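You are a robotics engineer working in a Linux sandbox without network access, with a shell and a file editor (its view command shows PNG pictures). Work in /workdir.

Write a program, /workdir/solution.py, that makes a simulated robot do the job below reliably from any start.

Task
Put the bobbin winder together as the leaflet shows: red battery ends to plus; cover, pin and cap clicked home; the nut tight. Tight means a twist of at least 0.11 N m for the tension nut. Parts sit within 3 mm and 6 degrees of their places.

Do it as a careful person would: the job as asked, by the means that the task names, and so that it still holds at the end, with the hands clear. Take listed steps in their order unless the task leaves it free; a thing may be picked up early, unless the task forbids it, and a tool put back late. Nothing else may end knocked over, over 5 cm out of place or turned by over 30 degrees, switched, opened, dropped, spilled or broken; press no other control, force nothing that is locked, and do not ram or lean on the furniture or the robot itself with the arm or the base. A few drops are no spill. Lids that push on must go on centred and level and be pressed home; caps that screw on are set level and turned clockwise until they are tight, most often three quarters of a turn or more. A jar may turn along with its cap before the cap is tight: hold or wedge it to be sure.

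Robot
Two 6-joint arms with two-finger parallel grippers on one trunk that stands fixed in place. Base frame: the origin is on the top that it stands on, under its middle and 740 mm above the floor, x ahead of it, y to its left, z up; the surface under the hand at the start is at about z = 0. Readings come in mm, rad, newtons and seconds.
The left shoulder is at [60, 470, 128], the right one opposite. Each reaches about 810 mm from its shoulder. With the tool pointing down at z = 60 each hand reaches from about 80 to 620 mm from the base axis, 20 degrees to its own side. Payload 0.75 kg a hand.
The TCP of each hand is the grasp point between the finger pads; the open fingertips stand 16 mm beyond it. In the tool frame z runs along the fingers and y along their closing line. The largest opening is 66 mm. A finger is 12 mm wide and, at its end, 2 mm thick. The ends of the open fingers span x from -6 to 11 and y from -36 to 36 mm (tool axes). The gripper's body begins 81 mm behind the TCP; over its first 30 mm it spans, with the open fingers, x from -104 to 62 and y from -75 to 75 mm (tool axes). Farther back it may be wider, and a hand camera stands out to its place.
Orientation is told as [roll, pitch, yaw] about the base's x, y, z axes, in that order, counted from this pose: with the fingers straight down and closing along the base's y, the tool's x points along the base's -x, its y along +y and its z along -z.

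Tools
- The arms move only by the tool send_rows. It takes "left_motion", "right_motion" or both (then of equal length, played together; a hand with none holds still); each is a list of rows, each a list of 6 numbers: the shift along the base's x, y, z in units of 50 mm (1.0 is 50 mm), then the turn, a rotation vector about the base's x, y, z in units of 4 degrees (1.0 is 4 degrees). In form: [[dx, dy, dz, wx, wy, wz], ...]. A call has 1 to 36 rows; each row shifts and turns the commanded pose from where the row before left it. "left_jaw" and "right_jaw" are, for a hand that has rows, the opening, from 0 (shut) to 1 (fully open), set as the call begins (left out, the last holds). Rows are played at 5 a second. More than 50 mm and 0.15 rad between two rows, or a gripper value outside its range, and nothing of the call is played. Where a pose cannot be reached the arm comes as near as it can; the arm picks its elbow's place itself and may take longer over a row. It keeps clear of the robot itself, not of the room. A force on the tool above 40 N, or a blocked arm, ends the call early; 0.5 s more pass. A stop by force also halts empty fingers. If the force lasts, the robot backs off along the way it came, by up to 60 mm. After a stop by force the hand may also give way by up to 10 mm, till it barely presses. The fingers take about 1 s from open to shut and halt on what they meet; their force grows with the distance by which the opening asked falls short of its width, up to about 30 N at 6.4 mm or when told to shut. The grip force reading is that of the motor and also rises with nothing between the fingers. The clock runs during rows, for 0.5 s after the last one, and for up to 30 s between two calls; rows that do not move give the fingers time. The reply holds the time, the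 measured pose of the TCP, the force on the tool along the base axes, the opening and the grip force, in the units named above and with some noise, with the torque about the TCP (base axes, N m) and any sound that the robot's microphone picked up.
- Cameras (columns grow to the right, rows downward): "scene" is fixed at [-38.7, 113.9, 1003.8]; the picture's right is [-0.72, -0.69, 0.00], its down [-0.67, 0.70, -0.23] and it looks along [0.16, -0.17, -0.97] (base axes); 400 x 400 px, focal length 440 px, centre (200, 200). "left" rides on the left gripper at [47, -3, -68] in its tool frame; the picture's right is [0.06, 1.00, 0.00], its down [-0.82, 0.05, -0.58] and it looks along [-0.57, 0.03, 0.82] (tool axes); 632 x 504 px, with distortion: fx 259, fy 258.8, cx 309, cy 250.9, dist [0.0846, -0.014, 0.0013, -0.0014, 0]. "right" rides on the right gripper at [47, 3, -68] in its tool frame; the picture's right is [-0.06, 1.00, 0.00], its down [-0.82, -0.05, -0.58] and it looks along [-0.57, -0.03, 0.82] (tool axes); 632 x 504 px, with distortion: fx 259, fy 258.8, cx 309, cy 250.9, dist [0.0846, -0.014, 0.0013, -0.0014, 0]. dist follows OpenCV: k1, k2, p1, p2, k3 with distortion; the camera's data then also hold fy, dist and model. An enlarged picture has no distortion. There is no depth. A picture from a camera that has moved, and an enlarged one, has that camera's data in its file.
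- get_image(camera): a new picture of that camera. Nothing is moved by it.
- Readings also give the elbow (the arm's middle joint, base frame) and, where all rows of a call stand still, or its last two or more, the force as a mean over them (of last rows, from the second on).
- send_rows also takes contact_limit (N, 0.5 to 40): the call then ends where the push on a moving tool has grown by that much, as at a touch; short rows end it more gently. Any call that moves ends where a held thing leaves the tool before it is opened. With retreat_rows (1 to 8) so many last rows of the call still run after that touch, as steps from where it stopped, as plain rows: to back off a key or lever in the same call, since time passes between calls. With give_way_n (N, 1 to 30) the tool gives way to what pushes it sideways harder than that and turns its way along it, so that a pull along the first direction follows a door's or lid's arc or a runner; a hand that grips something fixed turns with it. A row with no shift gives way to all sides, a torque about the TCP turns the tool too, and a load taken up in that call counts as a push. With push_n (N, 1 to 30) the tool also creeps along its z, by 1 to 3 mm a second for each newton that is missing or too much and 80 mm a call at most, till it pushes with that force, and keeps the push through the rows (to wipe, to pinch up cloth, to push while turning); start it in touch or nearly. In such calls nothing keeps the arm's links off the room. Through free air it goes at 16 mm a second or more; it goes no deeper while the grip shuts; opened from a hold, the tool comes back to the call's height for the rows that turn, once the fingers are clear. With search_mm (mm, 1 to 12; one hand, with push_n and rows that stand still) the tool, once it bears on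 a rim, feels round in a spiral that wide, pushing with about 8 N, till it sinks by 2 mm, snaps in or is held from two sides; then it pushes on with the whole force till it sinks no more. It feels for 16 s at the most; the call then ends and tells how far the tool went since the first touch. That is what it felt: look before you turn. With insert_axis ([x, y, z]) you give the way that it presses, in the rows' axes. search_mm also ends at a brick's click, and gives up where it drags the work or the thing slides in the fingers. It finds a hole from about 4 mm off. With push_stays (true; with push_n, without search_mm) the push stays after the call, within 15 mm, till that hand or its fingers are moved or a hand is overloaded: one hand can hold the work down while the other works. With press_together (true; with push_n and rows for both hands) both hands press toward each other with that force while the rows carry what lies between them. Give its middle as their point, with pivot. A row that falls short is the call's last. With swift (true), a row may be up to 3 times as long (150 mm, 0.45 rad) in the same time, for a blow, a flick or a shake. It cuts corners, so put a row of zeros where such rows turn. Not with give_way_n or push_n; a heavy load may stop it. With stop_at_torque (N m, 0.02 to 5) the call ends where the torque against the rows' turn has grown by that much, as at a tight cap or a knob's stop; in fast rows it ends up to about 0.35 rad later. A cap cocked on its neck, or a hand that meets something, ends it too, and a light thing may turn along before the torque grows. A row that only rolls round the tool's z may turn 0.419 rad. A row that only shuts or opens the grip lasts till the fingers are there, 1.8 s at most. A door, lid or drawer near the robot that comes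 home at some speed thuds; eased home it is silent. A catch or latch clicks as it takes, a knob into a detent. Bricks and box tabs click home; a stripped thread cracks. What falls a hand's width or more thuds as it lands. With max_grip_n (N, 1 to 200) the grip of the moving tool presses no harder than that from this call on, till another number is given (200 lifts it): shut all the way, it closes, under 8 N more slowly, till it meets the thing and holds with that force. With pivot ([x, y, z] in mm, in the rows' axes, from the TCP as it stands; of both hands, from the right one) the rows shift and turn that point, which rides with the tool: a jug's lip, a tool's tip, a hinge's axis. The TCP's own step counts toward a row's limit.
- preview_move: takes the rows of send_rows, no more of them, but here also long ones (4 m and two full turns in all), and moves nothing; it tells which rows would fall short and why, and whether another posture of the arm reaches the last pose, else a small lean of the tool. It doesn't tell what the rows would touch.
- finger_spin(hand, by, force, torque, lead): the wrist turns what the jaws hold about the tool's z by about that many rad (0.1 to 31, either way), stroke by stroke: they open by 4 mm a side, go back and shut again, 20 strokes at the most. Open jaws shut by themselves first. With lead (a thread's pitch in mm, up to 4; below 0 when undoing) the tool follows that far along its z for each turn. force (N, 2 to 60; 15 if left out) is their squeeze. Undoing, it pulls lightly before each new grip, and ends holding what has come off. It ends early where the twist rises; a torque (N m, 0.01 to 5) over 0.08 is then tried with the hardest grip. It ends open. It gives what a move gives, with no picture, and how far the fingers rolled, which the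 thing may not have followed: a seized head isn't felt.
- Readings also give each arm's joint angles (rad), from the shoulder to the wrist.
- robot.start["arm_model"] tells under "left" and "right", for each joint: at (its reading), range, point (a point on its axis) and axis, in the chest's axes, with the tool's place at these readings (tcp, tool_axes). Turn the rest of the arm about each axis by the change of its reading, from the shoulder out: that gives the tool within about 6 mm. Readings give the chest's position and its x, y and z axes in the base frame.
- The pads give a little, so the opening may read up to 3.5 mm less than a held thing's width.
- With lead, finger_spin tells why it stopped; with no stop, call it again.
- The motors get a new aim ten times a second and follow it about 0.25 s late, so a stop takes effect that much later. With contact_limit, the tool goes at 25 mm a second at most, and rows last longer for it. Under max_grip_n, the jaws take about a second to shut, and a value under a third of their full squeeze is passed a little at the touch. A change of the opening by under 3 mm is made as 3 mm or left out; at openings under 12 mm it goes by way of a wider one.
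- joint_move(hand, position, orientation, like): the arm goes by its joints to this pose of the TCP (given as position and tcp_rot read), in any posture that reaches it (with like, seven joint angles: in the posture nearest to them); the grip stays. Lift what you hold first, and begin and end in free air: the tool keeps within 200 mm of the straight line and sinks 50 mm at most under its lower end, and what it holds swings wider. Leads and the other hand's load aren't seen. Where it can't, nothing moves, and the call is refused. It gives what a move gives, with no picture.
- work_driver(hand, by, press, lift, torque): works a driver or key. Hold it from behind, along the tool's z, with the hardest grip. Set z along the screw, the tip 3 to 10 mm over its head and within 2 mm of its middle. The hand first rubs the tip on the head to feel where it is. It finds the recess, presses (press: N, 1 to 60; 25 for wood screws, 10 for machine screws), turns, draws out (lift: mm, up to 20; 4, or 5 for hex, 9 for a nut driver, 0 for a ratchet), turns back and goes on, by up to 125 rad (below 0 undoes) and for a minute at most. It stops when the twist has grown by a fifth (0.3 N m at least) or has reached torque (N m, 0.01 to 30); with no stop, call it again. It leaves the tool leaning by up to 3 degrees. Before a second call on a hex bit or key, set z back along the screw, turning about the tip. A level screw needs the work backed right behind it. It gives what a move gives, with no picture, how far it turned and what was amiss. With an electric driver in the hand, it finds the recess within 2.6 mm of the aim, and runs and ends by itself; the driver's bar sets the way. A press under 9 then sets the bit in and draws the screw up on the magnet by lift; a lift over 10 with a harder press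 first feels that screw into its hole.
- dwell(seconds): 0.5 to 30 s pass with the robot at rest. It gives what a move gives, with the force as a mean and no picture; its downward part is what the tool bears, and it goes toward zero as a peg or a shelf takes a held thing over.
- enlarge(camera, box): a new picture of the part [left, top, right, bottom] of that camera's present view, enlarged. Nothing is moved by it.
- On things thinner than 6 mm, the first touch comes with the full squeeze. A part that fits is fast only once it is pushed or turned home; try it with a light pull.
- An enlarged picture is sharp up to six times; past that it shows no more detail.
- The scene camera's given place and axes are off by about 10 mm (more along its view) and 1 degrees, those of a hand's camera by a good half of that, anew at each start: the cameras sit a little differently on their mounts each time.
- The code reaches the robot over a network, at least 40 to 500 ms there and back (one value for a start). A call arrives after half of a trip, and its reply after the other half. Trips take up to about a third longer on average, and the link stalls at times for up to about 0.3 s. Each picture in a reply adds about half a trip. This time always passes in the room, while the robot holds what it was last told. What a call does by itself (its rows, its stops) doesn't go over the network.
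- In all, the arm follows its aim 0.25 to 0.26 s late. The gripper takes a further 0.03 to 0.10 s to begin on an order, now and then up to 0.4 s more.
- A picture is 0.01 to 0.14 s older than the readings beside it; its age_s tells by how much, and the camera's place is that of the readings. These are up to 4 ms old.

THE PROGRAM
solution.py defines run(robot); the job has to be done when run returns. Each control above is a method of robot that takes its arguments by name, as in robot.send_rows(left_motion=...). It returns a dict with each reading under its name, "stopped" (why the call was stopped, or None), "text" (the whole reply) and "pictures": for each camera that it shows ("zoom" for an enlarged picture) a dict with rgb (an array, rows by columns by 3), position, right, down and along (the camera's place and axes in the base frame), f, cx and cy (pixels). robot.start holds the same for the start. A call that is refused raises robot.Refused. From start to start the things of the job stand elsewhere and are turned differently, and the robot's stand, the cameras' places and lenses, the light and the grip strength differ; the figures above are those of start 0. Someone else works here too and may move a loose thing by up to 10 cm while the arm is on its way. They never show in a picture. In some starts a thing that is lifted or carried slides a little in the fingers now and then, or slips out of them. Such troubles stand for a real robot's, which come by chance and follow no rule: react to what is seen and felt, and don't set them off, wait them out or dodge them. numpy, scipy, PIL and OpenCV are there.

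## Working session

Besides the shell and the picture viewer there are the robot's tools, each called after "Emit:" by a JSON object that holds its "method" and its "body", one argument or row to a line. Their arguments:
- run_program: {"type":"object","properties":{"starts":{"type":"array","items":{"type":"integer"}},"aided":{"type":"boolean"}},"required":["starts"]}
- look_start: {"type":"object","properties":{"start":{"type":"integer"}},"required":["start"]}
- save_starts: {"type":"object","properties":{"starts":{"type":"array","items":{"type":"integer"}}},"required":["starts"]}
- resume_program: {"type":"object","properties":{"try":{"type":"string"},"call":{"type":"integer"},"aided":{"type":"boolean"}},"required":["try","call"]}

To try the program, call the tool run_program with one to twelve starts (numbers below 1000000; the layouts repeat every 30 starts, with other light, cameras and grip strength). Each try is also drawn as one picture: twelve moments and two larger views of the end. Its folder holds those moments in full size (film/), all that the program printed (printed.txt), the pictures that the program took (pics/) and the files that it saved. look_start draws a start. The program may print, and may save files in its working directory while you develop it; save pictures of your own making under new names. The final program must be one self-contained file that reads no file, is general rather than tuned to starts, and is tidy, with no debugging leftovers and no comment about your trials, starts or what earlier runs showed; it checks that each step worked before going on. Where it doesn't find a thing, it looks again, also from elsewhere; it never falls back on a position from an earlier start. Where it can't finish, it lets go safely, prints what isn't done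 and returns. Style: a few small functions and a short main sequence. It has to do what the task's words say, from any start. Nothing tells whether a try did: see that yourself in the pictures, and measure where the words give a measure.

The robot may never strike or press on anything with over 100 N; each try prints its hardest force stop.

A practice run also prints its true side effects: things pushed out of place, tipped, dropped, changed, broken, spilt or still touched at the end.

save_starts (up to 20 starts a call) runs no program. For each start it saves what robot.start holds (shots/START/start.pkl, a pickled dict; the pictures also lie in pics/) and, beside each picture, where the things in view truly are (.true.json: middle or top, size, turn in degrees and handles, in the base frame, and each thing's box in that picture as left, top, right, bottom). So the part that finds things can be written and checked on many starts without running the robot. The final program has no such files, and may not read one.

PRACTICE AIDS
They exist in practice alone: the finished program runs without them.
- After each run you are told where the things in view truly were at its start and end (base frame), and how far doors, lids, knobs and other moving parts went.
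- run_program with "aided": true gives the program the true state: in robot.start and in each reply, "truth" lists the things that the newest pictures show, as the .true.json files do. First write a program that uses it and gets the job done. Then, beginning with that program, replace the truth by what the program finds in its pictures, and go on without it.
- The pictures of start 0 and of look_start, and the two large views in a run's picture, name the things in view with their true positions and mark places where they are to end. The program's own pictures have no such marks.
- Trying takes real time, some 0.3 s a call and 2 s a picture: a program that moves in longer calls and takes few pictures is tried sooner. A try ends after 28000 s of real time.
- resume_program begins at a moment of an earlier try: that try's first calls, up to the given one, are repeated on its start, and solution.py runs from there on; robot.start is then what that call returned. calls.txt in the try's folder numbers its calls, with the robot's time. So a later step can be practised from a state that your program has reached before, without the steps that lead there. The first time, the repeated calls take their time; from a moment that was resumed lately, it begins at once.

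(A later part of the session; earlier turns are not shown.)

```bash
cd /workdir && cat src/30_vision.py src/40_arm.py
```

```text
# ---------------------------------------------------------------- fitting models to pictures

# Weights on log red, green and blue that tell a colour from what lies behind it; metal may be lighter or darker.
TINTS = {"teal": (-1, 0.5, 0.5), "yellow": (0.5, 0.5, -1), "red": (1, -0.5, -0.5), "blue": (-1, 0, 1),
         "wood": (1, 0, -1), "grey": (0.7, -1.4, 0.7), "black": (-0.2, -0.2, -0.2), "white": (0.6, 0, 0), "metal": (0, 0, 0)}


class View:
    """A picture with its lens; eye is the camera's pose, and screens are the (model, pose) that may hide things."""

    def __init__(self, picture):
        self.rgb = cv2.GaussianBlur(np.asarray(picture["rgb"], np.float32), (0, 0), 0.6)
        self.size = np.array(self.rgb.shape[1::-1])
        self.focal = np.array([picture["f"], picture.get("fy", picture["f"])])
        self.centre = np.array([picture["cx"], picture["cy"]]) - 0.5
        self.distortion = picture.get("dist", [0] * 5)
        self.eye, self.screens = np.eye(4), []

    def project(self, points):
        local = (points - self.eye[:3, 3]) @ self.eye[:3, :3]
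        x, y = np.moveaxis(np.clip(local[..., :2] / np.maximum(local[..., 2:], 1e-3), -1.6, 1.6), -1, 0)
        k1, k2, p1, p2, k3 = self.distortion
        r = x * x + y * y
        radial = 1 + r * (k1 + r * (k2 + r * k3))
        bent = [x * radial + 2 * p1 * x * y + p2 * (r + 2 * x * x), y * radial + 2 * p2 * x * y + p1 * (r + 2 * y * y)]
        return np.stack(bent, -1) * self.focal + self.centre

    def inside(self, pixels):
        return ((pixels > 3) & (pixels < self.size - 4)).all(-1)

    def sample(self, pixels):
        return cv2.remap(self.rgb, pixels.astype(np.float32), None, cv2.INTER_LINEAR, borderMode=cv2.BORDER_REPLICATE)

    def scale(self, point):
        """Pixels to the mm at that point."""
        return self.focal[0] / norm(point - self.eye[:3, 3])

    def shows(self, points):
        shown = self.inside(self.project(points))
        for model, pose in self.screens:
            back = inv(pose)
            eye, local = apply(back, self.eye[:3, 3]), apply(back, points)
            for piece in model:
                shown &= piece.hit(eye, local) > 1 - 0.7 / norm(local - eye, axis=1)
        return shown


def silhouette(piece, eye, step):
    """Points along the outline of a piece, step rad apart as seen from eye, with their outward normals."""
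    facing = piece.planes[:, :3] @ eye + piece.planes[:, 3] > 0
    rim = facing[piece.edge_faces[:, 0]] != facing[piece.edge_faces[:, 1]]
    if not rim.any():
        return np.zeros((0, 3)), np.zeros((0, 3))
    a, b = piece.corners[piece.edge_ends[rim].T]
    normals = np.cross(unit(a - eye), unit(b - eye))
    along = np.r_[0, np.cumsum(norm(normals, axis=1))]
    normals = unit(normals) * np.sign(((a - piece.middle) * normals).sum(1))[:, None]
    count = int(np.clip(along[-1] / step, 10, 300))
    at = (np.arange(count) + 0.5) / count * along[-1]
    k = np.searchsorted(along, at) - 1
    return a[k] + (b - a)[k] * ((at - along[k]) / np.diff(along)[k])[:, None], normals[k]


def outline(view, model, pose, step=4):
    """Rows of point, normal (both in the model's frame) and tint along those outlines that the model leaves open."""
    eye, rows = apply(inv(pose), view.eye[:3, 3]), []
    for index, piece in enumerate(model):
        if piece.colour:
            points, normals = silhouette(piece, eye, step / view.focal[0])
            rows.append(np.c_[points, normals, np.tile([*TINTS[piece.colour], index], (len(points), 1))])
    rows = np.vstack(rows)
    beside, colours = rows[:, :3] + 0.3 * rows[:, 3:6], np.array([piece.colour for piece in model])[rows[:, 9].astype(int)]
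    # A white wall seen at a grazing angle mirrors the table, so its foot does not show.
    shown = (colours != "white") | (rows[:, 2] > 6) | (np.abs(rows[:, 5]) > 0.27)
    for index, piece in enumerate(model):
        limit = np.where((colours == piece.colour) & (colours != "metal"), 1e9, 1 - 0.5 / norm(beside - eye, axis=1))
        shown &= (piece.hit(eye, beside) > limit) | (rows[:, 9] == index)
    return rows[shown, :9]


def across(view, rows, pose):
    """The outline's pixels and the outward directions there."""
    points, normals = apply(pose, rows[:, :3]), rows[:, 3:6] @ pose[:3, :3].T
    pixels = view.project(points)
    tangent = view.project(points + 0.05 * unit(np.cross(normals, points - view.eye[:3, 3]))) - pixels
    out = unit(tangent[:, ::-1] * (-1, 1))
    return pixels, out * np.sign(((view.project(points + 0.05 * normals) - pixels) * out).sum(1))[:, None]


def contrast(inner, outer, tints):
    """How well pairs of colours fit the inside and the outside of an outline."""
    step = np.log((inner + 12) / (outer + 12))
    return np.where(tints.any(-1), (step * tints).sum(-1), 0.6 * np.abs(step.mean(-1)))


def find_edges(view, model, pose, reach):
    """For points of the outline: the best edge within reach pixels, its direction and its weight."""
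    rows = outline(view, model, pose)
    rows = rows[view.shows(apply(pose, rows[:, :3] + 0.3 * rows[:, 3:6]))]
    if not len(rows):
        return None
    pixels, out = across(view, rows, pose)
    offsets = span(reach + 2, 0.5)
    colours = view.sample(pixels[:, None] + out[:, None] * offsets[:, None])
    slope, offsets = norm(colours[:, :-4] - colours[:, 4:], axis=2), offsets[3:-3]
    score = np.minimum(contrast(colours[:, 1:-5], colours[:, 5:-1], rows[:, None, 6:]), 0.25)
    score *= (slope[:, 1:-1] >= slope[:, :-2]) & (slope[:, 1:-1] > slope[:, 2:])
    score *= np.exp(-0.5 * (offsets / reach) ** 2)
    k, best = np.arange(len(rows)), score.argmax(1)
    a, b, c = (slope[k, best + i] for i in range(3))
    found = offsets[best] + np.clip(0.25 * (a - c) / np.minimum(a - 2 * b + c, -1e-6), -0.5, 0.5)
    return rows[:, :3], pixels + out * found[:, None], out, np.clip((score[k, best] - 0.02) / 0.08, 0, 1)


def fit(views, model, guess, doubt, reaches=(10, 6, 4, 2, 2)):
    """Pulls the model onto the edges; doubt is how far guess may be off along and about the model's axes.

    Returns the pose, the share of the outline that lies on edges, and the fit's information matrix.
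    """
    move, prior = np.zeros(6), np.diag(np.array(doubt, float) ** -2)
    for reach in reaches:
        found = [(view, *edges) for view in views if (edges := find_edges(view, model, guess @ twist(move), reach))]
        if sum(len(edges[1]) for edges in found) < 8:
            return guess, 0, prior

        def misses(six):
            pose = guess @ twist(six)
            return np.concatenate([((view.project(apply(pose, points)) - pixels) * out).sum(1)
                                   for view, points, pixels, out, _ in found])

        weights = np.concatenate([edges[4] for edges in found])
        for tight in 0.5 * 0.6 ** np.arange(4):
            miss = misses(move)
            slopes = np.stack([(misses(move + d) - miss) / 1e-4 for d in np.eye(6) * 1e-4], 1)
            trust = weights / (1 + (miss / (reach * tight + 0.4)) ** 2) ** 2
            information = slopes.T @ (slopes * trust[:, None]) + prior
            move = move - np.linalg.solve(information, slopes.T @ (trust * miss) + prior @ move)
    near = np.abs(misses(move)) < max(1.2, 0.42 * views[-1].scale(guess[:3, 3]))
    return guess @ twist(move), (weights * near).mean(), information


def sweep(view, model, pose, shifts, gap, count=60):
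    """Scores the model's outline, with colours taken gap mm to either side, at each shift from pose."""
    rows = outline(view, model, pose, max(2, min(12, 2 * view.scale(pose[:3, 3]))))
    rows = rows[np.linspace(0, len(rows) - 1, min(count, len(rows))).astype(int)]
    points, out = apply(pose, rows[:, :3]), across(view, rows, pose)[1] * max(1.2, gap * view.scale(pose[:3, 3]))
    pixels = view.project(points + shifts[:, None])
    score = contrast(view.sample(pixels - out), view.sample(pixels + out), rows[:, 6:])
    return (np.clip(score, -0.2, 0.25) * view.inside(pixels)).mean(1)


def candidates(view, model, poses, shifts, count):
    """The likeliest poses among those given, each moved by any of a grid of shifts."""
    step, found = shifts[1, 1] - shifts[0, 1], []
    for pose in poses:
        scores = sweep(view, model, pose, shifts, 0.7 * step)
        for _ in range(max(2, count // len(poses))):
            best = scores.argmax()
            found.append((scores[best], shift(*shifts[best]) @ pose))
            scores[norm(shifts - shifts[best], axis=1) < max(8, 3 * step)] = -1
    return [pose for _, pose in sorted(found, key=lambda pair: -pair[0])[:count]]


def share_shown(view, model, pose):
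    rows = outline(view, model, pose)
    return view.shows(apply(pose, rows[:, :3] + 0.3 * rows[:, 3:6])).mean()


def best_fit(view, model, guesses, doubt, reaches, pull=0):
    """The pose and the quality of the best fit from any of the guesses; each mm from the first guess costs pull."""
    def merit(pose, quality):
        return quality * share_shown(view, model, pose) - pull * norm((pose - guesses[0])[:3, 3])

    return max((fit([view], model, guess, doubt, reaches)[:2] for guess in guesses), key=lambda result: merit(*result))


def told_camera(picture):
    pose = shift(*picture["position"])
    pose[:3, :3] = Rotation.from_matrix(np.c_[picture["right"], picture["down"], picture["along"]]).as_matrix()
    return pose


class Camera:
    """The fixed camera, and what the hands' cameras share with it."""

    held = None

    def __init__(self, robot, name):
        self.robot, self.name = robot, name
        self.plain = View(robot.start["pictures"][name])
        self.plain.eye = told_camera(robot.start["pictures"][name])

    def shoot(self, points):
        """A new picture, enlarged around these points if there are any."""
        if points is None:
            return self.robot.get_image(camera=self.name)["pictures"][self.name]
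        pixels, size = self.plain.project(points), self.plain.size
        part = max((np.ptp(pixels, axis=0) / size).max(), self.plain.scale(points.mean(0)) / 4.5)
        half = size * np.clip(part, 1 / 6, 1) / 2
        middle = np.clip((pixels.min(0) + pixels.max(0)) / 2, half, size - half)
        corners = np.r_[middle - half, middle + half].round().astype(int).tolist()
        return self.robot.enlarge(camera=self.name, box=corners)["pictures"]["zoom"]

    def sees(self, points):
        return self.plain.inside(self.plain.project(points)).any()

    def picture(self, points=None):
        view = View(self.shoot(points))
        view.eye = self.plain.eye
        return view


# ---------------------------------------------------------------- the arms

UPPER_ARM, FOREARM, HAND = np.array([59.55, 0, 300]), 300, 199.8
PAD_X, TIP_Z, OPEN, ROOM = 2.5, 16, 66, 9
LOWEST, HIGHEST = np.array([-60 * DEG, -1.2, 0.45, -2, 0.2, -3]), np.array([76.6 * DEG, 1.18, 2.95, 2, 2.15, 3])
SPARE = np.array([0.014, 0.05, 0.17, 0.1, 0.08, 0.1])
STIFFNESS = np.array([100, 120, 300, 45, 70, 40])
# Joint friction: how far the command leads a sliding joint, and a lead under which it only creeps.
LAG, CREEP = np.array([2, 0, 7, 3, 3.5, 1.5]) / 1000, np.array([2.4, 0, 5, 4, 5, 4]) / 1000


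def finger_model(width, colour="black", slack=0):
    tip = [(-2.6 - slack, 0.1 - slack, TIP_Z + slack), (7.6 + slack, 0.1 - slack, TIP_Z + slack),
           (-2.6 - slack, 1.6 + slack, TIP_Z + slack), (7.6 + slack, 1.6 + slack, TIP_Z + slack)]
    neck = [(-10.3 - slack, 2 - slack, -10), (12 + slack, 2 - slack, -10), (-8, 15.1 + slack, -10), (11.7 + slack, 15.1 + slack, -10)]
    root = [(-30, 3, -81), (25, 3, -81), (-25, 48, -81), (25, 48, -81)]
    return [Piece(shade, [(x, side * (width / 2 + y), z) for x, y, z in corners])
            for side in (-1, 1) for shade, corners in ((colour, tip + neck), (None, neck + root))]


@lru_cache(None)
def hand_model(width):
    return finger_model(width, None, 0.5) + [box(None, (-21, 0, -115), (166, 150, 68)), box(None, (0, 0, -195), (90, 90, 92))]


class Arm(Camera):
    """An arm with its hand and camera. Joint angles are as read; poses are true ones, by the calibration."""

    def __init__(self, robot, name):
        super().__init__(robot, name)
        self.side = 1 if name == "left" else -1
        self.shoulder = np.array([60, 470 * self.side, 128])
        self.errors = np.zeros(12)
        self.held, self.grip, self.tries = None, None, 0
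        self.heard, self.mount, eye = "", np.eye(4), self.plain.eye
        self.read(robot.start)
        self.aim = self.joints
        self.mount = self.told_mount = inv(self.pose) @ eye

    def links(self, q):
        """The poses of the elbow, the wrist and the tool."""
        elbow = shift(*self.shoulder) @ turn(z=q[0]) @ turn(y=q[1]) @ shift(*UPPER_ARM) @ turn(y=q[2])
        wrist = elbow @ shift(z=FOREARM) @ turn(z=q[3]) @ turn(y=q[4]) @ turn(z=q[5])
        return elbow, wrist, wrist @ shift(z=HAND)

    def angles(self, tool):
        x, y, z = tool[:3, 3] - HAND * tool[:3, 2] - self.shoulder
        upper, crook = norm(UPPER_ARM), np.arctan2(UPPER_ARM[0], UPPER_ARM[2])
        bend = np.arccos(np.clip((x * x + y * y + z * z - upper ** 2 - FOREARM ** 2) / (2 * upper * FOREARM), -1, 1))
        lean = np.arctan2(np.hypot(x, y), z) - np.arctan2(FOREARM * np.sin(bend), upper + FOREARM * np.cos(bend))
        w = (turn(z=np.arctan2(y, x)) @ turn(y=lean + bend)).T @ tool
        return np.array([np.arctan2(y, x), lean - crook, bend + crook, np.arctan2(w[1, 2], w[0, 2]),
                         np.arccos(np.clip(w[2, 2], -1, 1)), np.arctan2(w[2, 1], -w[2, 0])])

    def true_pose(self, q):
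        return self.links(q + self.errors[:6])[2] @ twist(self.errors[6:])

    def solve(self, pose, spare=0):
        """The joint angles for a pose; None where the arm cannot take it with a share of SPARE left over."""
        q = self.angles(pose @ inv(twist(self.errors[6:]))) - self.errors[:6]
        inward = q * (-self.side, 1, 1, 1, 1, 1)
        return q if ((LOWEST + spare * SPARE < inward) & (inward < HIGHEST - spare * SPARE)).all() else None

    def read(self, reply):
        self.reply = reply
        tool = shift(*reply[self.name + "_position"])
        tool[:3, :3] = Rotation.from_euler("xyz", reply[self.name + "_tcp_rot"]).as_matrix()
        self.joints = self.angles(tool @ DOWN)
        self.width, self.load = reply[self.name + "_width"], reply[self.name + "_force"][2]
        self.torque = -np.dot(reply[self.name + "_wrist_torque"], (tool @ DOWN)[:3, 2])
        self.plain.eye = self.pose @ self.mount
        self.heard += "".join(line for line in reply["text"].splitlines() if line.startswith("heard"))

    @property
    def pose(self):
        return self.true_pose(self.joints)

    def friction(self, q):
        """The command's offset that bears the arm's weight, and the leads that slide and creep each joint."""
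        reach = norm(self.links(q)[1][:2, 3] - self.shoulder[:2])
        band = np.eye(6)[1] * (0.0065 + 2.5e-5 * reach)
        return np.array([0, -4.7e-5 * reach, -0.0065, 0, 0.0005, 0]), LAG + band, CREEP + 0.6 * band

    def leading(self, q, motion):
        weight, lag, _ = self.friction(q)
        return q + weight + lag * np.clip(motion / 0.004, -1, 1)

    def send(self, aims, opening=None, **options):
        """Commands these joint angles, a row each."""
        rows = []
        for a, b in zip([self.aim, *aims], aims):
            step = change(self.links(a)[2], self.links(b)[2])
            count = int(max(norm(step[:3]) / 45, norm(step[3:]) / (0.41 if (a[:5] == b[:5]).all() else 0.14))) + 1
            rows += [(step / count / np.repeat([50, 4 * DEG], 3)).tolist()] * count
        if opening is not None:
            options[self.name + "_jaw"] = float(np.clip(opening / OPEN, 0, 1))
        for first in range(0, len(rows), 36):
            try:
                self.read(self.robot.send_rows(**{self.name + "_motion": rows[first:first + 36]}, **options))
            except self.robot.Refused as refusal:
                raise Setback(f"the {self.name} arm refused a move ({refusal})") from refusal
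            if self.reply["stopped"] or "short" in self.reply["text"]:
                self.aim = self.joints
                raise Setback(f"the {self.name} arm was stopped")
        self.aim = aims[-1]

    def follow(self, path, opening=None, **options):
        """Takes the joints along a path, the command leading each by its friction."""
        aims = [self.leading(q, (q - before) * len(path)) for before, q in zip([self.joints, *path], path)]
        self.send(aims + aims[-1:], opening, **options)

    def line(self, start, goal, step):
        """The joint path of a straight move, or None."""
        move = change(start, goal)
        count = int(max(norm(move[:3]) / step, norm(move[3:]) / 0.08)) + 1
        path = [self.solve(shift(*start[:3, 3] + part[:3]) @ turn(*part[3:]) @ shift(*-start[:3, 3]) @ start)
                for part in np.linspace(0, move, count + 1)[1:]]
        return None if any(q is None for q in path) else path

    def move(self, goal, step=8, opening=None, **options):
        path = self.line(self.pose, goal, step)
        if path is None:
            raise Setback(f"the {self.name} arm cannot go straight there")
        self.follow(path, opening, **options)

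    def rise(self, height):
        """Goes straight up by that much, or as far as the arm can."""
        for share in 1, 0.8, 0.6, 0.4, 0.2:
            if path := self.line(self.pose, shift(z=share * height) @ self.pose, 5):
                return self.follow(path)

    def rest(self, rows=1, opening=None, **options):
        """Holds still with no push, while the jaws move."""
        self.send([self.joints + self.friction(self.joints)[0]] * rows, opening, **options)

    def settle(self, goal, point, within=0.4):
        """Brings a point of the tool to where it is at goal, sliding joints that are far off and creeping the others."""
        target = self.solve(goal)
        for _ in range(0 if target is None else 8):
            off = change(self.pose @ shift(*point), goal @ shift(*point))
            if norm(off[:2]) < within and abs(off[2]) < 2 and norm(off[3:]) < 0.015:
                break
            miss = target - self.joints
            weight, lag, creep = self.friction(self.joints)
            lead = np.where(np.abs(miss) > 0.004, miss + lag * np.sign(miss), creep * np.clip(miss / 0.001, -1, 1))
            self.send([self.joints + weight + lead] * 5)

    def lower(self, goal, point, stops, free=np.inf, force=7):
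        """Goes down toward goal, pausing at the heights in stops, till something bears the hand; tells if it did.

        Above the height free it steers so that a point of the tool comes straight down.
        """
        height, steer, idle = change(goal, self.pose)[2], np.zeros(2), self.load
        for stop, limit in np.broadcast(stops, force):
            if stop > min(height, change(goal, self.pose)[2]) - 0.5:
                continue
            path = self.line(shift(*steer, height) @ goal, shift(*steer, stop) @ goal, 2.01)
            if path is None:
                raise Setback(f"the {self.name} arm cannot go straight down there")
            motion = self.angles(shift(z=stop - 12) @ goal) - self.angles(shift(z=stop) @ goal)
            self.send([self.leading(q, motion) for q in path])
            height, off = stop, change(goal @ shift(*point), self.pose @ shift(*point))
            if stop > free:
                steer, idle = np.clip(steer - 0.7 * off[:2], -2.5, 2.5), self.load
            elif self.load - idle > limit:
                return True
        return False

    def press(self, goal, point, force):
        """Pushes straight down above goal, ever harder up to force or till a catch is heard."""
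        for push in np.arange(8, force + 1, 4):
            if self.heard or self.load > force + 2:
                break
            level = shift(z=change(goal, self.pose)[2] - 0.5) @ goal
            q = self.angles(level @ inv(twist(self.errors[6:]))) - self.errors[:6]
            sink = [(apply(self.true_pose(q) - self.true_pose(q + d), point))[2] / 0.1 for d in np.eye(6) * 1e-4]
            aim = self.leading(q, self.angles(shift(z=-12) @ level) - self.angles(level)) + push * np.array(sink) / STIFFNESS
            self.send(list(np.linspace(self.aim, aim, 4)[1:]) + [aim])

    def roll(self, angle, pace=0.4, **options):
        """Turns the last joint alone to that angle, by pace a row; tells if it got there."""
        count = int(abs(angle - self.aim[5]) / pace) + 1
        try:
            self.send([np.r_[self.aim[:5], a] for a in np.linspace(self.aim[5], angle, count + 1)[1:]], **options)
        except Setback:
            return False
        return True

    def anchor(self):
        """The robot's commanded pose drifts from the one reckoned here; a joint move sets it anew."""
        tool = self.links(self.aim)[2]
        with suppress(self.robot.Refused):
            self.read(self.robot.joint_move(
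                hand=self.name, position=tool[:3, 3].tolist(), like=self.reply[self.name + "_joint angles"],
                orientation=Rotation.from_matrix((tool @ DOWN)[:3, :3]).as_euler("xyz").tolist()))

    def picture(self, points=None):
        picture = self.shoot(points)
        view = View(picture)
        self.joints = view.joints = self.angles(told_camera(picture) @ inv(self.told_mount))
        view.eye = self.pose @ self.mount
        view.screens = [(hand_model(round(self.width))[:4], self.pose)]
        return view
```

```bash
cd /workdir && cat src/50_bench.py src/60_look.py
```

```text
# ---------------------------------------------------------------- what stands where, and ways around it

RIGHT_WALL = -545
# The robot's trunk with its leaning mast and its head, and the arms' feet.
FRAME = [drum(None, 50, 0, 70), drum(None, 42, 70, 135), box(None, (-120, 0, 642), (84, 106, 76)),
         Piece(None, np.r_[drum(None, 26, 100, 101).corners, drum(None, 26, 630, 631, -172).corners]),
         drum(None, 85, 0, 200, 60, -470), drum(None, 85, 0, 200, 60, 470)]


class Bench:
    """The two arms and what is known of the things."""

    def __init__(self, robot):
        self.scene, self.left, self.right = Camera(robot, "scene"), Arm(robot, "left"), Arm(robot, "right")
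        self.arms, self.things = (self.left, self.right), make_things()
        self.body, self.tray, self.leaflet = (self.things[name] for name in ("body", "tray", "leaflet"))
        self.parts = [self.things[name] for name in SEATS]
        self.sightings = []
        self.random, self.variety = np.random.default_rng(0), 0

    def standing(self, *but):
        """The things whose place is known and that are in no hand."""
        return [t for t in self.things.values()
                if t.pose is not None and t not in (self.left.held, self.right.held, *but)]

    def loose(self):
        """The parts that are neither fitted nor in a hand."""
        return [part for part in self.parts if part.seat is None and part not in (self.left.held, self.right.held)]

    def cloud(self, *but):
        return np.vstack([piece.cloud for piece in FRAME] + [apply(t.pose, t.cloud) for t in self.standing(*but)])

    def floor(self, points):
        """The height of the flat surface under each point."""
        height = np.zeros(len(points))
        for thing, half, level in (self.tray, (140, 130), TRAY_FLOOR), (self.body, (120, 70), DECK):
            if thing.pose is not None:
                height[(np.abs(apply(inv(thing.pose), points)[:, :2]) < half).all(1)] = level
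        return height

    def put(self, thing, pose):
        """Notes a thing's new pose; the fitted parts go with the body."""
        thing.pose = pose
        for part in self.parts:
            if part.seat is not None and thing is self.body:
                part.pose = None if pose is None else pose @ part.seat

    def lose(self, thing, why):
        """Notes that the thing is not where it was taken to be, and returns the setback to raise."""
        thing.missed.append(thing.pose)
        self.put(thing, None)
        return Setback(f"the {thing.name} {why}")

    def clearance(self, arm, tool, cloud, opening=None):
        """The least gap between the room and the hand with what it holds; given an opening, for the bare hand at work."""
        elbow = arm.links(arm.angles(tool))[0]
        shapes = [(hand_model(round(opening or arm.width)), tool)]
        shapes += [(arm.held.model, tool @ arm.grip)] if arm.held and not opening else []
        back_wall = 590 if self.leaflet.pose is None else self.leaflet.pose[0, 3] + 105
        gap = min(30, 3 * (elbow[1, 3] - RIGHT_WALL - 50))
        for model, pose in shapes:
            local = apply(inv(pose), cloud[distance(cloud, pose[:3, 3]) < 260])
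            for piece in model:
                corners, near = apply(pose, piece.corners), local[distance(local, piece.middle) < piece.radius + 30]
                above_table = corners[piece.corners[:, 2] < (0 if opening else np.inf), 2].min()
                gap = min(gap, above_table, back_wall - corners[:, 0].max(), corners[:, 1].min() - RIGHT_WALL,
                          piece.gap(near).min() if len(near) else 30)
        return gap


def raised(arm, q, height):
    """Joint angles with the hand about so much higher."""
    lifted = arm.solve(shift(z=height) @ arm.true_pose(q))
    return q - np.eye(6)[1] * height / 450 if lifted is None else lifted


def route(bench, arm, goal):
    """A clear joint path from where the arm is to the joint angles goal."""
    cloud, start = bench.cloud(), arm.joints
    rooms = [(tool[:3, 3], min(bench.clearance(arm, tool, cloud), 20) - 4) for tool in map(arm.true_pose, (start, goal))]

    def clear(q):
        tool = arm.true_pose(q)
        return bench.clearance(arm, tool, cloud) > min(18, *[room + 0.15 * norm(tool[:3, 3] - end) for end, room in rooms])

    def path_by(stops):
        path = []
        for a, b in zip([start, *stops], [*stops, goal]):
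            count = int(max(np.abs((b - a) / (0.06, 0.06, 0.07, 0.1, 0.1, 0.12))) + 1)
            path += list(np.linspace(a, b, count + 1)[1:])
        return path if all(clear(q) for q in path[1::2] + path[::2]) else None

    for up, down in (0, 0), (40, 40), (90, 40), (40, 90), (90, 90), (150, 90), (90, 150), (150, 150):
        if path := path_by([raised(arm, q, height) for q, height in ((start, up), (goal, down)) if height]):
            return path
    for _ in range(400):
        heading, reach, height, yaw = bench.random.uniform((0.2, 280, 160, -2), (1.3, 480, 300, 2))
        over = arm.solve(shift(*arm.shoulder[:2], height) @ turn(z=-arm.side * heading) @ shift(reach) @ turn(z=yaw) @ DOWN)
        first, last = (arm.solve(shift(*bench.random.uniform((-110, -80, 20), (30, 80, 130))) @ arm.true_pose(q))
                       for q in (start, goal))
        if path := path_by([q for q in (first, over, last) if q is not None and bench.random.random() < 0.8]):
            return path
    raise Setback(f"no clear way for the {arm.name} arm")


def travel(bench, arm, pose, opening=None):
    goal = arm.solve(pose)
    if goal is None:
        raise Setback(f"out of the {arm.name} arm's reach")
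    arm.follow(route(bench, arm, goal), opening)
    arm.anchor()


def park(bench, arm):
    pose = shift(330, 400 * arm.side, 210) @ turn(z=-0.3 * arm.side) @ DOWN
    if norm(arm.pose[:3, 3] - pose[:3, 3]) > 40:
        travel(bench, arm, pose)


def park_both(bench):
    for arm in bench.arms:
        park(bench, arm)


# ---------------------------------------------------------------- measuring what is about where it should be

def snap(bench, camera, thing, around=None):
    """A picture for measuring thing, which knows what may hide it."""
    view = camera.picture(around)
    view.screens += [(FRAME, np.eye(4))] + [(other.model, other.pose) for other in bench.standing(thing)]
    view.screens += [(hand_model(round(arm.width)), arm.pose) for arm in bench.arms if arm is not camera]
    view.screens += [(arm.held.model, arm.pose @ arm.grip) for arm in bench.arms if arm.held not in (None, thing)]
    return view


def surroundings(thing, pose, margin):
    return np.vstack([apply(pose, thing.corners) + margin * way for way in np.r_[np.eye(3)[:2], -np.eye(3)[:2]]])


def looseness(thing):
    """How far a lying part may be from a guess; the cap and the nut may lean on a rim or a peg."""
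    rise, tilt = {"cap": (4, 0.25), "nut": (0.3, 0.1)}.get(thing.name, (0.15, 0.001))
    return 3, 3, rise, tilt, tilt, 0.001 if thing.symmetry == "round" else 0.1


def measure(bench, camera, thing, reach=18, enough=0.33):
    """Measures a part that should lie within reach of its noted pose; tells if it is there."""
    reach += 14 * (thing.symmetry == "half" and thing.seat is None)
    view = snap(bench, camera, thing, surroundings(thing, thing.pose, reach))
    guesses = [thing.pose, *candidates(view, thing.model, [thing.pose], square(reach, 1), 2)]
    pose, quality = best_fit(view, thing.model, guesses, looseness(thing), (8, 5, 3, 2), 0.005)
    if quality > enough:
        thing.pose = pose
    return quality > enough


def measure_held(bench, arm):
    """Measures how the held part sits between the fingers, where it may have slid down."""
    thing = arm.held
    view = snap(bench, arm, thing, surroundings(thing, arm.pose @ arm.grip, 9))
    slides = [*np.outer(sorted(span(5, 1.25), key=abs), view.eye[:3, 1]), *np.outer((3, 6, 9), (0, 0, -1))]
    doubt = *[0.7 if thing.name == "spring" else 2] * 3, 0.01, 0.01 if thing.corners.max() < 24 else 0.04, 0.005
    pose, quality = best_fit(view, thing.model, [shift(*slide) @ arm.pose @ arm.grip for slide in slides], doubt, (7, 5, 3, 2), 0.007)
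    if quality > 0.3:
        arm.grip = inv(arm.pose) @ pose
    return quality > 0.3


def measure_body(bench, arm, point):
    """Measures the body, most closely around that point of it; it must be about where it was noted."""
    body, doubt = bench.body, (4, 4, 1.5, 0.004, 0.004, 0.03)
    views = [snap(bench, arm, body), snap(bench, arm, body, apply(body.pose, point) + grid((-45, 45), (-45, 45), [0]))]
    guesses = candidates(views[0], body.model, [body.pose @ turn(z=a) for a in span(0.06, 0.06)], square(60, 3), 3)
    guess = best_fit(views[0], body.model, [body.pose, *guesses], doubt, (8, 5, 3))[0]
    pose, quality, _ = fit(views, body.model, guess, doubt, (5, 3, 2, 2))
    if quality < 0.55 or norm(apply(pose - body.pose, point)) > 12:
        raise bench.lose(body, "is not where it was")
    bench.put(body, pose)


def measure_post(bench, arm, spot, height):
    """How far the top of the post at that spot of the body lies from its due place, as a pin may lean a little."""
    (radius, bevel), top = POSTS[spot], bench.body.pose @ shift(*spot, height)
    model = [lathe("metal", [(radius, -10), (radius, -bevel), (radius - bevel, 0)]), bore(radius - bevel, 0, "metal")]
    post = bench.things["pin" if spot == SOCKET else "body"]
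    view = snap(bench, arm, post, top[:3, 3] + grid((-20, 20), (-20, 20), [0]))
    guesses = [shift(*offset) @ top for offset in sorted(square(3, 1.5), key=norm)]
    pose, quality = best_fit(view, model, guesses, (1, 1, 0.1, 0.01, 0.01, 0.001), (5, 3, 2), 0.03)
    return (pose - top)[:2, 3] * (quality > 0.5 and share_shown(view, model, pose) > 0.6)


# ---------------------------------------------------------------- searching

def viewpoint(bench, arm, point, yaw, height):
    """A pose near that height, and that yaw from the arm's heading, from which the camera sees point; or None."""
    cloud, heading = bench.cloud(), np.arctan2(*np.subtract(point[1::-1], arm.shoulder[1::-1]))
    for ahead, turned, lean in sorted(itertools.product((0, 40, -40, 80, 130), (0, 0.4, -0.4), (0, 0.25, 0.5)),
                                      key=lambda o: abs(o[0]) / 100 + abs(o[1]) + 2 * o[2]):
        pose = shift(*point[:2]) @ turn(z=heading + yaw + turned) @ turn(y=-lean) @ shift(15 - ahead, 0, height) @ DOWN
        if arm.solve(pose, 1) is not None and bench.clearance(arm, pose, cloud, OPEN) > 25:
            return pose
    return None


def lookouts(bench, wary):
    """The cameras to search with in turn: the fixed one first, or last if wary, and the hands' at several places."""
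    park_both(bench)
    if not wary:
        yield bench.scene
    for arm, spots in ((bench.right, ((200, -170), (150, -100), (380, -300), (330, -30))),
                       (bench.left, ((220, 190), (330, 30), (150, 100), (380, 280)))):
        for spot, yaw in zip(spots, (0, 1.4, -0.8, -0.8) if arm is bench.right else (0, 0.8, -1.4, 0.8)):
            spot = spot + min(bench.variety, 3) * bench.random.uniform(-20, 20, 2)
            pose = viewpoint(bench, arm, spot, yaw, 180)
            if pose is not None:
                travel(bench, arm, pose, None if arm.held else OPEN)
                yield arm
        park(bench, arm)
    yield bench.scene


def search_large(bench, camera, things):
    """Searches a whole picture for the body, the tray or the leaflet; the last two face the robot."""
    view = snap(bench, camera, None)
    for thing in things:
        rough = [box("grey", (0, 0, 6), (280, 260, 12))] if thing is bench.tray else thing.model[:4]
        yaws = range(0, 360, 6) if thing is bench.body else range(-130, -49, 4)
        guesses = candidates(view, rough, [shift(330) @ turn(z=a * DEG) for a in yaws], square(330, 8), 8)
        if guesses := [guess for guess in guesses if view.shows(apply(guess, thing.cloud[::20])).mean() > 0.4]:
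            reaches = np.maximum(np.array([15, 9, 5, 2]) * view.scale(guesses[0][:3, 3]), (6, 4, 3, 2))
            pose, quality = best_fit(view, thing.model, guesses, (20, 20, 5, 0.02, 0.02, 0.1), reaches)
            if quality > 0.48:
                bench.put(thing, levelled(pose))


def attitudes(thing):
    """The ways in which a loose part may lie on a level floor."""
    if thing.symmetry != "round":
        return [turn(z=a * DEG) for a in (range(0, 180, 6) if thing.symmetry == "half" else range(0, 360, 12))]
    leaning = [turn(z=a * DEG) @ shift(z=7) @ turn(y=20 * DEG) for a in range(0, 360, 60)] if thing.name == "cap" else []
    return [np.eye(4), *leaning]


def plausible(view, thing, pose, cloud):
    """Whether a part may lie at pose: well in view, inside no other thing, and with a gleam if it is of metal."""
    around = apply(inv(pose), cloud[distance(cloud, pose[:3, 3]) < norm(thing.corners, axis=1).max()])
    if any((piece.gap(around) < -2.5).any() for piece in thing.model) or share_shown(view, thing.model, pose) < 0.7:
        return False
    inner, outer = (view.sample(view.project(apply(pose, thing.cloud * (k, k, 1)))[None])[0].min(1) for k in (1, 1.8))
    return thing.model[0].colour != "metal" or np.percentile(inner, 90) > 1.15 * np.median(outer)


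def spot_parts(bench, view, things, middle):
    """The pose, the quality of the fit and the thing for what looks like one of the things in a patch of the table."""
    cloud = bench.cloud()
    for thing in things:
        shifts = square(93, 1.5 if thing.width < 13 else 3)
        shifts[:, 2] = bench.floor(middle + shifts)
        guesses = candidates(view, thing.model, [shift(*middle) @ pose for pose in attitudes(thing)], shifts, 12)
        for guess in itertools.islice((guess for guess in guesses if plausible(view, thing, guess, cloud)), 4):
            pose, quality, _ = fit([view], thing.model, guess, looseness(thing), (5, 3, 2))
            if plausible(view, thing, pose, cloud):
                yield pose, quality, thing


def search_small(bench, camera, things):
    """Searches the tray's places and then the table, patch by patch, and takes a closer look at the likeliest spots."""
    def confirm(thing, pose, enough=0.47):
        if thing.pose is None and pose is not None and camera.sees(pose[:3, 3]):
            thing.pose = pose
            if not measure(bench, camera, thing, 5, enough):
                thing.pose = None

    def promise(pose, quality, thing):
        ways = [norm((pose - near)[:2, 3]) for near in [bench.tray.pose, *thing.missed]]
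        return quality - max(0, min(ways) - 150) / 1200 - 0.2 * sum(way < 8 for way in ways[1:])

    for thing in things:
        if thing.name in TRAY_PLACES:
            confirm(thing, bench.tray.pose @ shift(*TRAY_PLACES[thing.name]))
        if thing.name == "pin":
            confirm(thing, bench.things["spool"].pose)
    things, found = [thing for thing in things if thing.pose is None], []
    for middle in grid(np.arange(20, 600, 180), np.arange(-420, 320, 180), [0]) if things else ():
        if camera.sees(middle + square(50, 50)):
            view = snap(bench, camera, None, middle + grid((-120, 120), (-120, 120), (0, 20)))
            found += spot_parts(bench, view, things, middle)
    for pose, quality, thing in sorted(found, key=lambda entry: -promise(*entry)):
        enough = (0.55 if thing.model[0].colour == "metal" else 0.47) - 0.02 * min(bench.variety, 4)
        taken = any(part.pose is not None and norm(part.pose[:2, 3] - pose[:2, 3]) < 15 for part in bench.parts)
        if promise(pose, quality, thing) > enough - 0.1 and quality > enough - 0.04 and not taken:
            confirm(thing, pose, enough)


def search(bench, things):
    """Looks with one camera after another for those of the things whose place is not known."""
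    def lost():
        return [thing for thing in things if thing.pose is None]

    if lost():
        for camera in lookouts(bench, any(len(thing.missed) % 3 == 2 for thing in lost())):
            (search_large if things[0].symmetry is None else search_small)(bench, camera, lost())
            if not lost():
                break
        park_both(bench)


def require(things):
    if lost := [thing.name for thing in things if thing.pose is None]:
        raise Setback("not found: " + ", ".join(lost))


# ---------------------------------------------------------------- calibrating

def calibrate_camera(arm):
    """Finds the camera's true place on the hand from the open fingers."""
    fingers = finger_model(arm.width)
    views = [arm.picture(), arm.picture(apply(arm.pose, grid((-20, 20), (-55, 55), (-5, 20))))]
    for view in views:
        view.eye, view.screens = arm.told_mount, []
    shifts = grid(span(14, 1), span(12, 1), span(18, 2))
    guess = shift(*shifts[sweep(views[0], fingers, np.eye(4), shifts, 1).argmax()])
    pose, quality, _ = fit(views, fingers, guess, (3, 3, 4, 0.006, 0.006, 0.006))
    arm.mount = inv(pose) @ arm.told_mount
    return quality > 0.5


def calibrate_joints(bench):
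    """Fits the arms' joint errors, and the places of body and tray, to all sightings of these two; returns the misfit."""
    arms, marks = bench.arms, list({sighting[2]: 0 for sighting in bench.sightings})
    doubt = np.tile([0.03, 0.02, 0.02, 0.05, 0.04, 0.05, 0.7, 0.7, 0.7, 0.005, 0.005, 0.005], 2)

    def misses(x):
        for arm, errors in zip(arms, np.split(x[:24] * doubt, 2)):
            arm.errors = errors
        for mark, (a, b, yaw) in zip(marks, x[24:].reshape(-1, 3)):
            mark.pose = shift(a, b) @ turn(z=yaw / 100)
        return np.concatenate([x[:24]] + [weight @ change(np.eye(4), inv(arm.true_pose(q) @ seen) @ mark.pose)
                                          for arm, q, mark, seen, weight in bench.sightings])

    start = np.r_[np.r_[arms[0].errors, arms[1].errors] / doubt,
                  np.ravel([(*mark.pose[:2, 3], yaw_of(mark.pose) * 100) for mark in marks])]
    return np.abs(misses(least_squares(misses, start, loss="soft_l1", f_scale=2, max_nfev=15).x)).max()


def sight(bench, arm, mark):
    """Looks for the body or the tray about where it should be, and calibrates on it if it shows well."""
    view, doubt = snap(bench, arm, mark), (20, 20, 20, 0.1, 0.1, 0.1)
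    known = sum(sighting[0] is arm for sighting in bench.sightings) > 1
    poses = [mark.pose @ turn(z=a * DEG) for a in span(3 if known else 12, 3)]
    guesses = candidates(view, mark.model, poses, square(45 if known else 72, 3), 4)
    guess = best_fit(view, mark.model, guesses, doubt, (12, 8, 5, 3))[0]
    pose, quality, information = fit([view], mark.model, guess, doubt, (4, 2, 2))
    if quality > 0.55:
        spread = inv(information) + np.diag(np.repeat([0.4, 0.002], 3) ** 2)
        bench.sightings.append((arm, view.joints, mark, arm.mount @ inv(view.eye) @ pose, inv(np.linalg.cholesky(spread))))
        calibrate_joints(bench)
    return quality > 0.55


def study(bench, arm, mark, yaws):
    """Calibrates the arm on views of the body or the tray from several sides; returns how many served."""
    served = 0
    for yaw, height in zip(yaws, itertools.cycle((150, 190))):
        pose = viewpoint(bench, arm, mark.pose[:3, 3], yaw, height)
        if pose is not None:
            travel(bench, arm, pose)
            served += sight(bench, arm, mark)
    return served


def calibrate_arms(bench):
    """Tells if the arms' sightings agree; they do not where something was moved meanwhile."""
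    left, right, body, tray = bench.left, bench.right, bench.body, bench.tray
    bench.sightings, left.errors, right.errors = [], np.zeros(12), np.zeros(12)
    body.pose = tray.pose = None
    search(bench, [body, tray, bench.leaflet])
    if body.pose is None or tray.pose is None:
        return False
    enough = study(bench, left, body, (0, -1.2, 1.2, 2, -2)) > 2 and study(bench, left, tray, (0, 0.8)) > 0
    park(bench, left)
    enough = enough and study(bench, right, tray, (0, -1.2, 1.2, -0.5, 2, -2)) > 2
    park(bench, right)
    return enough and calibrate_joints(bench) < 8


def calibrate_scene(bench):
    """Corrects the fixed camera's pose by the tray, which the hands have measured."""
    tray = bench.tray
    view = snap(bench, bench.scene, tray, surroundings(tray, tray.pose, 50))
    guesses = candidates(view, tray.model, [tray.pose @ turn(z=a * DEG) for a in span(3, 1.5)], square(60, 2), 3)
    pose, quality = best_fit(view, tray.model, guesses, (20, 20, 15, 0.02, 0.02, 0.05), (8, 5, 3, 2))
    if quality > 0.5:
        bench.scene.plain.eye = tray.pose @ inv(pose) @ view.eye


def survey(bench):
    """Calibrates cameras and arms, and finds everything."""
    for arm in bench.right, bench.left:
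        park(bench, arm)
        arm.rest(2, OPEN)
        if not calibrate_camera(arm):
            arm.move(shift(-60, -60 * arm.side) @ arm.pose @ turn(z=0.6))
            calibrate_camera(arm)
    if not any(calibrate_arms(bench) for _ in range(4)):
        raise Setback("the arms could not be calibrated")
    calibrate_scene(bench)
    bench.body.pose = bench.leaflet.pose = None
    search(bench, [bench.body, bench.leaflet])
    require([bench.leaflet])
```

```bash
cd /workdir && cat src/70_plan.py src/90_main.py
```

```text
# ---------------------------------------------------------------- choosing grips

# approach and hold are the tool's poses in the thing's frame before and after the fingers close.
Plan = namedtuple("Plan", "cost arm approach opening hold fitting")


def likenesses(thing, pose):
    """The poses in which the thing looks the same as at pose."""
    if thing.symmetry == "roll":
        return [pose @ shift(z=7) @ turn(x=a) @ shift(z=-7) for a in span(41 * DEG, 5 * DEG)]
    return [pose @ turn(z=a * DEG) for a in range(0, 360, 15 if thing.symmetry == "round" else 180)]


def holds(thing, deepest, fitting):
    """The ways to grip a thing, as poses of the tool in its frame, each with its drawback; the best come first."""
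    screwed = fitting and thing.name == "nut"
    pitches = (0,) if screwed else (0, 10, -10, 20, -20, 30, -30, 45, -45, 60, -60)
    offsets = (0, 25, -25, 50, -50) if thing.symmetry == "half" else (0,)
    yaws = (0,) if thing.symmetry != "roll" else (0, 180) if fitting else (0, 180, 90, 270)
    found = []
    for pitch, along, yaw in itertools.product(np.radians(pitches), offsets, np.radians(yaws)):
        depth = (min(thing.depth, deepest) - 5 * abs(np.sin(pitch))) / np.cos(pitch)
        if pitch == 0 or depth > min(2, thing.depth / 3):
            hold = shift(along, 0, thing.bite) @ turn(z=yaw) @ turn(y=-pitch) @ DOWN
            found.append((5 * abs(pitch) + abs(along) / 20, hold @ shift(0 if screwed else -PAD_X, 0, depth - TIP_Z)))
    return sorted(found, key=lambda pair: pair[0])


def posture_cost(arm, pose, rise):
    """How awkward the arm's posture is at pose; infinite where it cannot come down to it from rise above."""
    q = arm.solve(pose, 1)
    if q is None or arm.solve(shift(z=rise) @ pose, 1) is None:
        return np.inf
    return 3 * np.arccos(min(1, -pose[2, 2])) + 0.05 * q[5] ** 2 + 2 * max(0, 1.1 - q[2])


def crowding_cost(bench, arm, pose, cloud, opening, rise):
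    """How tight the room is for the open hand on its way down to pose; infinite where it would touch something."""
    tips = apply(pose, grid((-2.6, 7.6), (-opening / 2, opening / 2), [TIP_Z]))
    floor = bench.floor(tips)
    if (tips[:, 2] < floor - (9 if arm.held else 1.1)).any():
        return np.inf
    cloud = cloud[(cloud[:, 2] > max(tips[:, 2].min(), floor.min()) + 0.2) | (distance(cloud[:, :2], tips[0, :2]) > 90)]
    gaps = []
    for height in 0, rise / 2, rise:
        gaps.append(bench.clearance(arm, shift(z=height) @ pose, cloud, opening))
        if gaps[-1] < (0.3 if arm.held else 1.5):
            return np.inf
    return 12 / gaps[0]


def best_pose(bench, arm, poses, cloud, opening, rise):
    """The least cost of working at any of these tool poses, and its index."""
    best = np.inf, 0
    costs = [posture_cost(arm, pose, rise) for pose in poses] + bench.variety * bench.random.random(len(poses))
    for cost, index in sorted(zip(costs, itertools.count())):
        if cost + 0.6 < best[0]:
            best = min(best, (cost + crowding_cost(bench, arm, poses[index], cloud, opening, rise), index))
    return best


def best_likeness(bench, arm, thing, hold, poses, rise):
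    """The least cost of a hold on the thing at any of these poses, and the pose that has it."""
    if not poses:
        return 0, None
    cloud = bench.cloud(thing)
    cloud = cloud[distance(cloud, poses[0][:3, 3]) < 330]
    cost, index = best_pose(bench, arm, [pose @ hold for pose in poses], cloud, thing.width_in(hold) + ROOM, rise)
    return cost, poses[index]


def swivels(thing, hold):
    """How the closing fingers may have to turn the thing into a hold, with the drawback and the opening this needs."""
    yield 0, np.eye(4), thing.width_in(hold) + ROOM
    pivot = shift(apply(hold, (PAD_X, 0, TIP_Z))[0], 0, thing.bite)
    for yaw, roll in itertools.product((0, 15, -15, 30, -30), (0, 8, -8)) if thing.symmetry == "half" else ():
        if yaw or roll:
            swivel = pivot @ turn(z=yaw * DEG) @ turn(x=roll * DEG) @ inv(pivot)
            yield 4 + abs(yaw) / 5 + abs(roll) / 4, swivel, thing.width + ROOM + 2 + 0.6 * abs(yaw)


def plan_grip(bench, arm, thing, places, rise, fitting=False):
    """The best way to take the thing and bring it to one of places."""
    best, cloud = Plan(np.inf, arm, None, None, None, fitting), bench.cloud(thing)
    cloud, bite = cloud[distance(cloud, thing.pose[:3, 3]) < 330], apply(thing.pose, [(0, 0, thing.bite)])
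    looks = likenesses(thing, thing.pose)
    for drawback, hold in holds(thing, min(bite[0, 2] - bench.floor(bite)[0], np.inf if fitting else thing.bite + 1), fitting):
        for extra, swivel, opening in swivels(thing, hold):
            if drawback + extra < best.cost - 1 and not (fitting and extra):
                poses = [look @ swivel @ hold for look in looks]
                cost, index = best_pose(bench, arm, poses, cloud, opening, thing.height + 15)
                cost += drawback + extra
                if cost < best.cost and (cost := cost + best_likeness(bench, arm, thing, hold, places, rise)[0]) < best.cost:
                    best = Plan(cost, arm, inv(thing.pose) @ poses[index], opening, hold, fitting)
    return best


def free_spots(bench, thing):
    """Level places with room for the thing in the strip between the arms, each with its drawback; the best come first."""
    spots = grid(np.arange(170, 440, 12.0), span(108, 12), [0])
    spots[:, 2] = bench.floor(spots)
    cloud, (length, breadth) = bench.cloud(thing), np.abs(thing.corners[:, :2]).max(0)
    rim, ranked = grid((-length - 4, length + 4), (-breadth - 4, breadth + 4), [0]), []
    for spot in spots[spots[:, 2] < DECK]:
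        around = cloud[(cloud[:, 2] > spot[2] + 0.5) & (distance(cloud, spot) < length + 90)]
        ways = [(spot - arm.shoulder)[:2] * (1, -arm.side) for arm in bench.arms]
        awkward = sum(max(0, norm(way) - 520) / 25 + max(0, np.arctan2(way[1], way[0]) / DEG - 70) / 2 for way in ways)
        for yaw in [0] if thing.symmetry == "round" else np.arange(6) * 30 * DEG:
            pose = shift(*spot) @ turn(z=yaw)
            near = apply(inv(pose), around)
            beside = np.hypot(np.maximum(np.abs(near[:, 0]) - length + breadth, 0), near[:, 1]) - breadth
            free = (beside - 0.3 * np.minimum(near[:, 2], 60)).min(initial=20)
            if free > 2 and (bench.floor(apply(pose, rim)) == spot[2]).all():
                ranked.append((20 / free + awkward, pose))
    return sorted(ranked, key=lambda pair: pair[0])


def poses_at(thing, spot):
    return likenesses(thing, spot) + (likenesses(thing, spot @ turn(z=np.pi)) if thing.symmetry == "roll" else [])


def relay_places(bench, thing):
    """Places from which the left arm can take the thing well, each with its drawback; the best come first."""
    hold = holds(thing, thing.bite, False)[0][1]
    for cost, spot in free_spots(bench, thing)[:150:3]:
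        places = poses_at(thing, spot)
        if (cost := cost + 2 * best_likeness(bench, bench.left, thing, hold, places, 30)[0]) < np.inf:
            yield cost, places


def cheapest(options):
    """The best of the first few (cost, option) that can be done at all, or None."""
    feasible = itertools.islice((pair for pair in options if pair[0] < np.inf), 6)
    return min(feasible, key=lambda pair: pair[0], default=(0, None))[1]


def plan_relay(bench, thing):
    """The best way for either arm to take the thing to where the left one can take it well, or None."""
    arms = [arm for arm in bench.arms if plan_grip(bench, arm, thing, None, 0).cost < np.inf]
    plans = ((cost, plan_grip(bench, arm, thing, places, 30)) for cost, places in relay_places(bench, thing) for arm in arms)
    return cheapest((cost + plan.cost, plan) for cost, plan in plans) if arms else None


def seats(bench, part):
    return likenesses(part, bench.body.pose @ shift(*SEATS[part.name][0]))


def plan_fit(bench, part):
    return plan_grip(bench, bench.left, part, seats(bench, part), SEATS[part.name][1] + 15, True)


def within_reach(bench, part):
    """Whether the left arm can work well at the part's seat."""
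    return any(drawback + best_likeness(bench, bench.left, part, hold, seats(bench, part), SEATS[part.name][1] + 15)[0] < 9
               for drawback, hold in holds(part, part.depth, True))


# ---------------------------------------------------------------- the job

def back_off(bench):
    """Lifts the hands clear, and notes any part that has left the fingers."""
    for arm in bench.arms:
        if arm.held and arm.width < 2.5:
            thing, arm.held = arm.held, None
            thing.pose = arm.pose @ arm.grip
            print(bench.lose(thing, "has slipped out"))
        if arm.pose[2, 3] < SAFE_HEIGHT - 15:
            arm.rise(SAFE_HEIGHT - arm.pose[2, 3])


def take_stock(bench):
    back_off(bench)
    search(bench, [bench.body])
    search(bench, bench.loose())


def advance(bench, part):
    """Takes the next step toward fitting the part."""
    holder, nut = next((arm for arm in bench.arms if arm.held), None), bench.things["nut"]
    if not holder and part.pose is None:
        # It may have been mistaken for another part, so all are looked for anew.
        for other in bench.loose():
            other.pose = None
    require([bench.body] if holder else [bench.body, part])
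    if holder and holder.tries:
        fit_part(bench, holder)
    elif holder:
        (stand_in_spool if holder.held.name == "pin" else set_down)(bench, holder)
    elif nut.seat is None and not (within_reach(bench, part) and within_reach(bench, nut)):
        drag_body(bench, bench.left)
    elif (plan := plan_fit(bench, part)).cost < 8 + 3 * bench.variety:
        take(bench, part, plan)
    else:
        bench.variety += 0.5
        take_for_relay(bench, part)


def install(bench, part):
    """Works on the part till it is fitted, trying things a little differently after each setback."""
    bench.variety, shaken = 0, part.pose is None
    while part.seat is None:
        if bench.variety > 10:
            raise Setback(f"the {part.name} could not be fitted")
        try:
            if shaken or bench.body.pose is None:
                take_stock(bench)
            shaken = False
            advance(bench, part)
        except Setback as setback:
            print(f"Trying again: {setback}.")
            bench.variety, shaken = bench.variety + 1, True


def clear_hands(bench):
    """Sets down what is still held and parks the arms."""
    with suppress(Setback):
        back_off(bench)
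    for arm in bench.arms:
        with suppress(Setback):
            if arm.held:
                set_down(bench, arm)
        with suppress(Setback):
            park(bench, arm)


def run(robot):
    bench = Bench(robot)
    try:
        survey(bench)
        for part in bench.parts:
            install(bench, part)
        print("The bobbin winder is put together.")
    except Setback as setback:
        print(f"Stopped: {setback}. Not fitted:", ", ".join(part.name for part in bench.parts if part.seat is None))
    clear_hands(bench)
```

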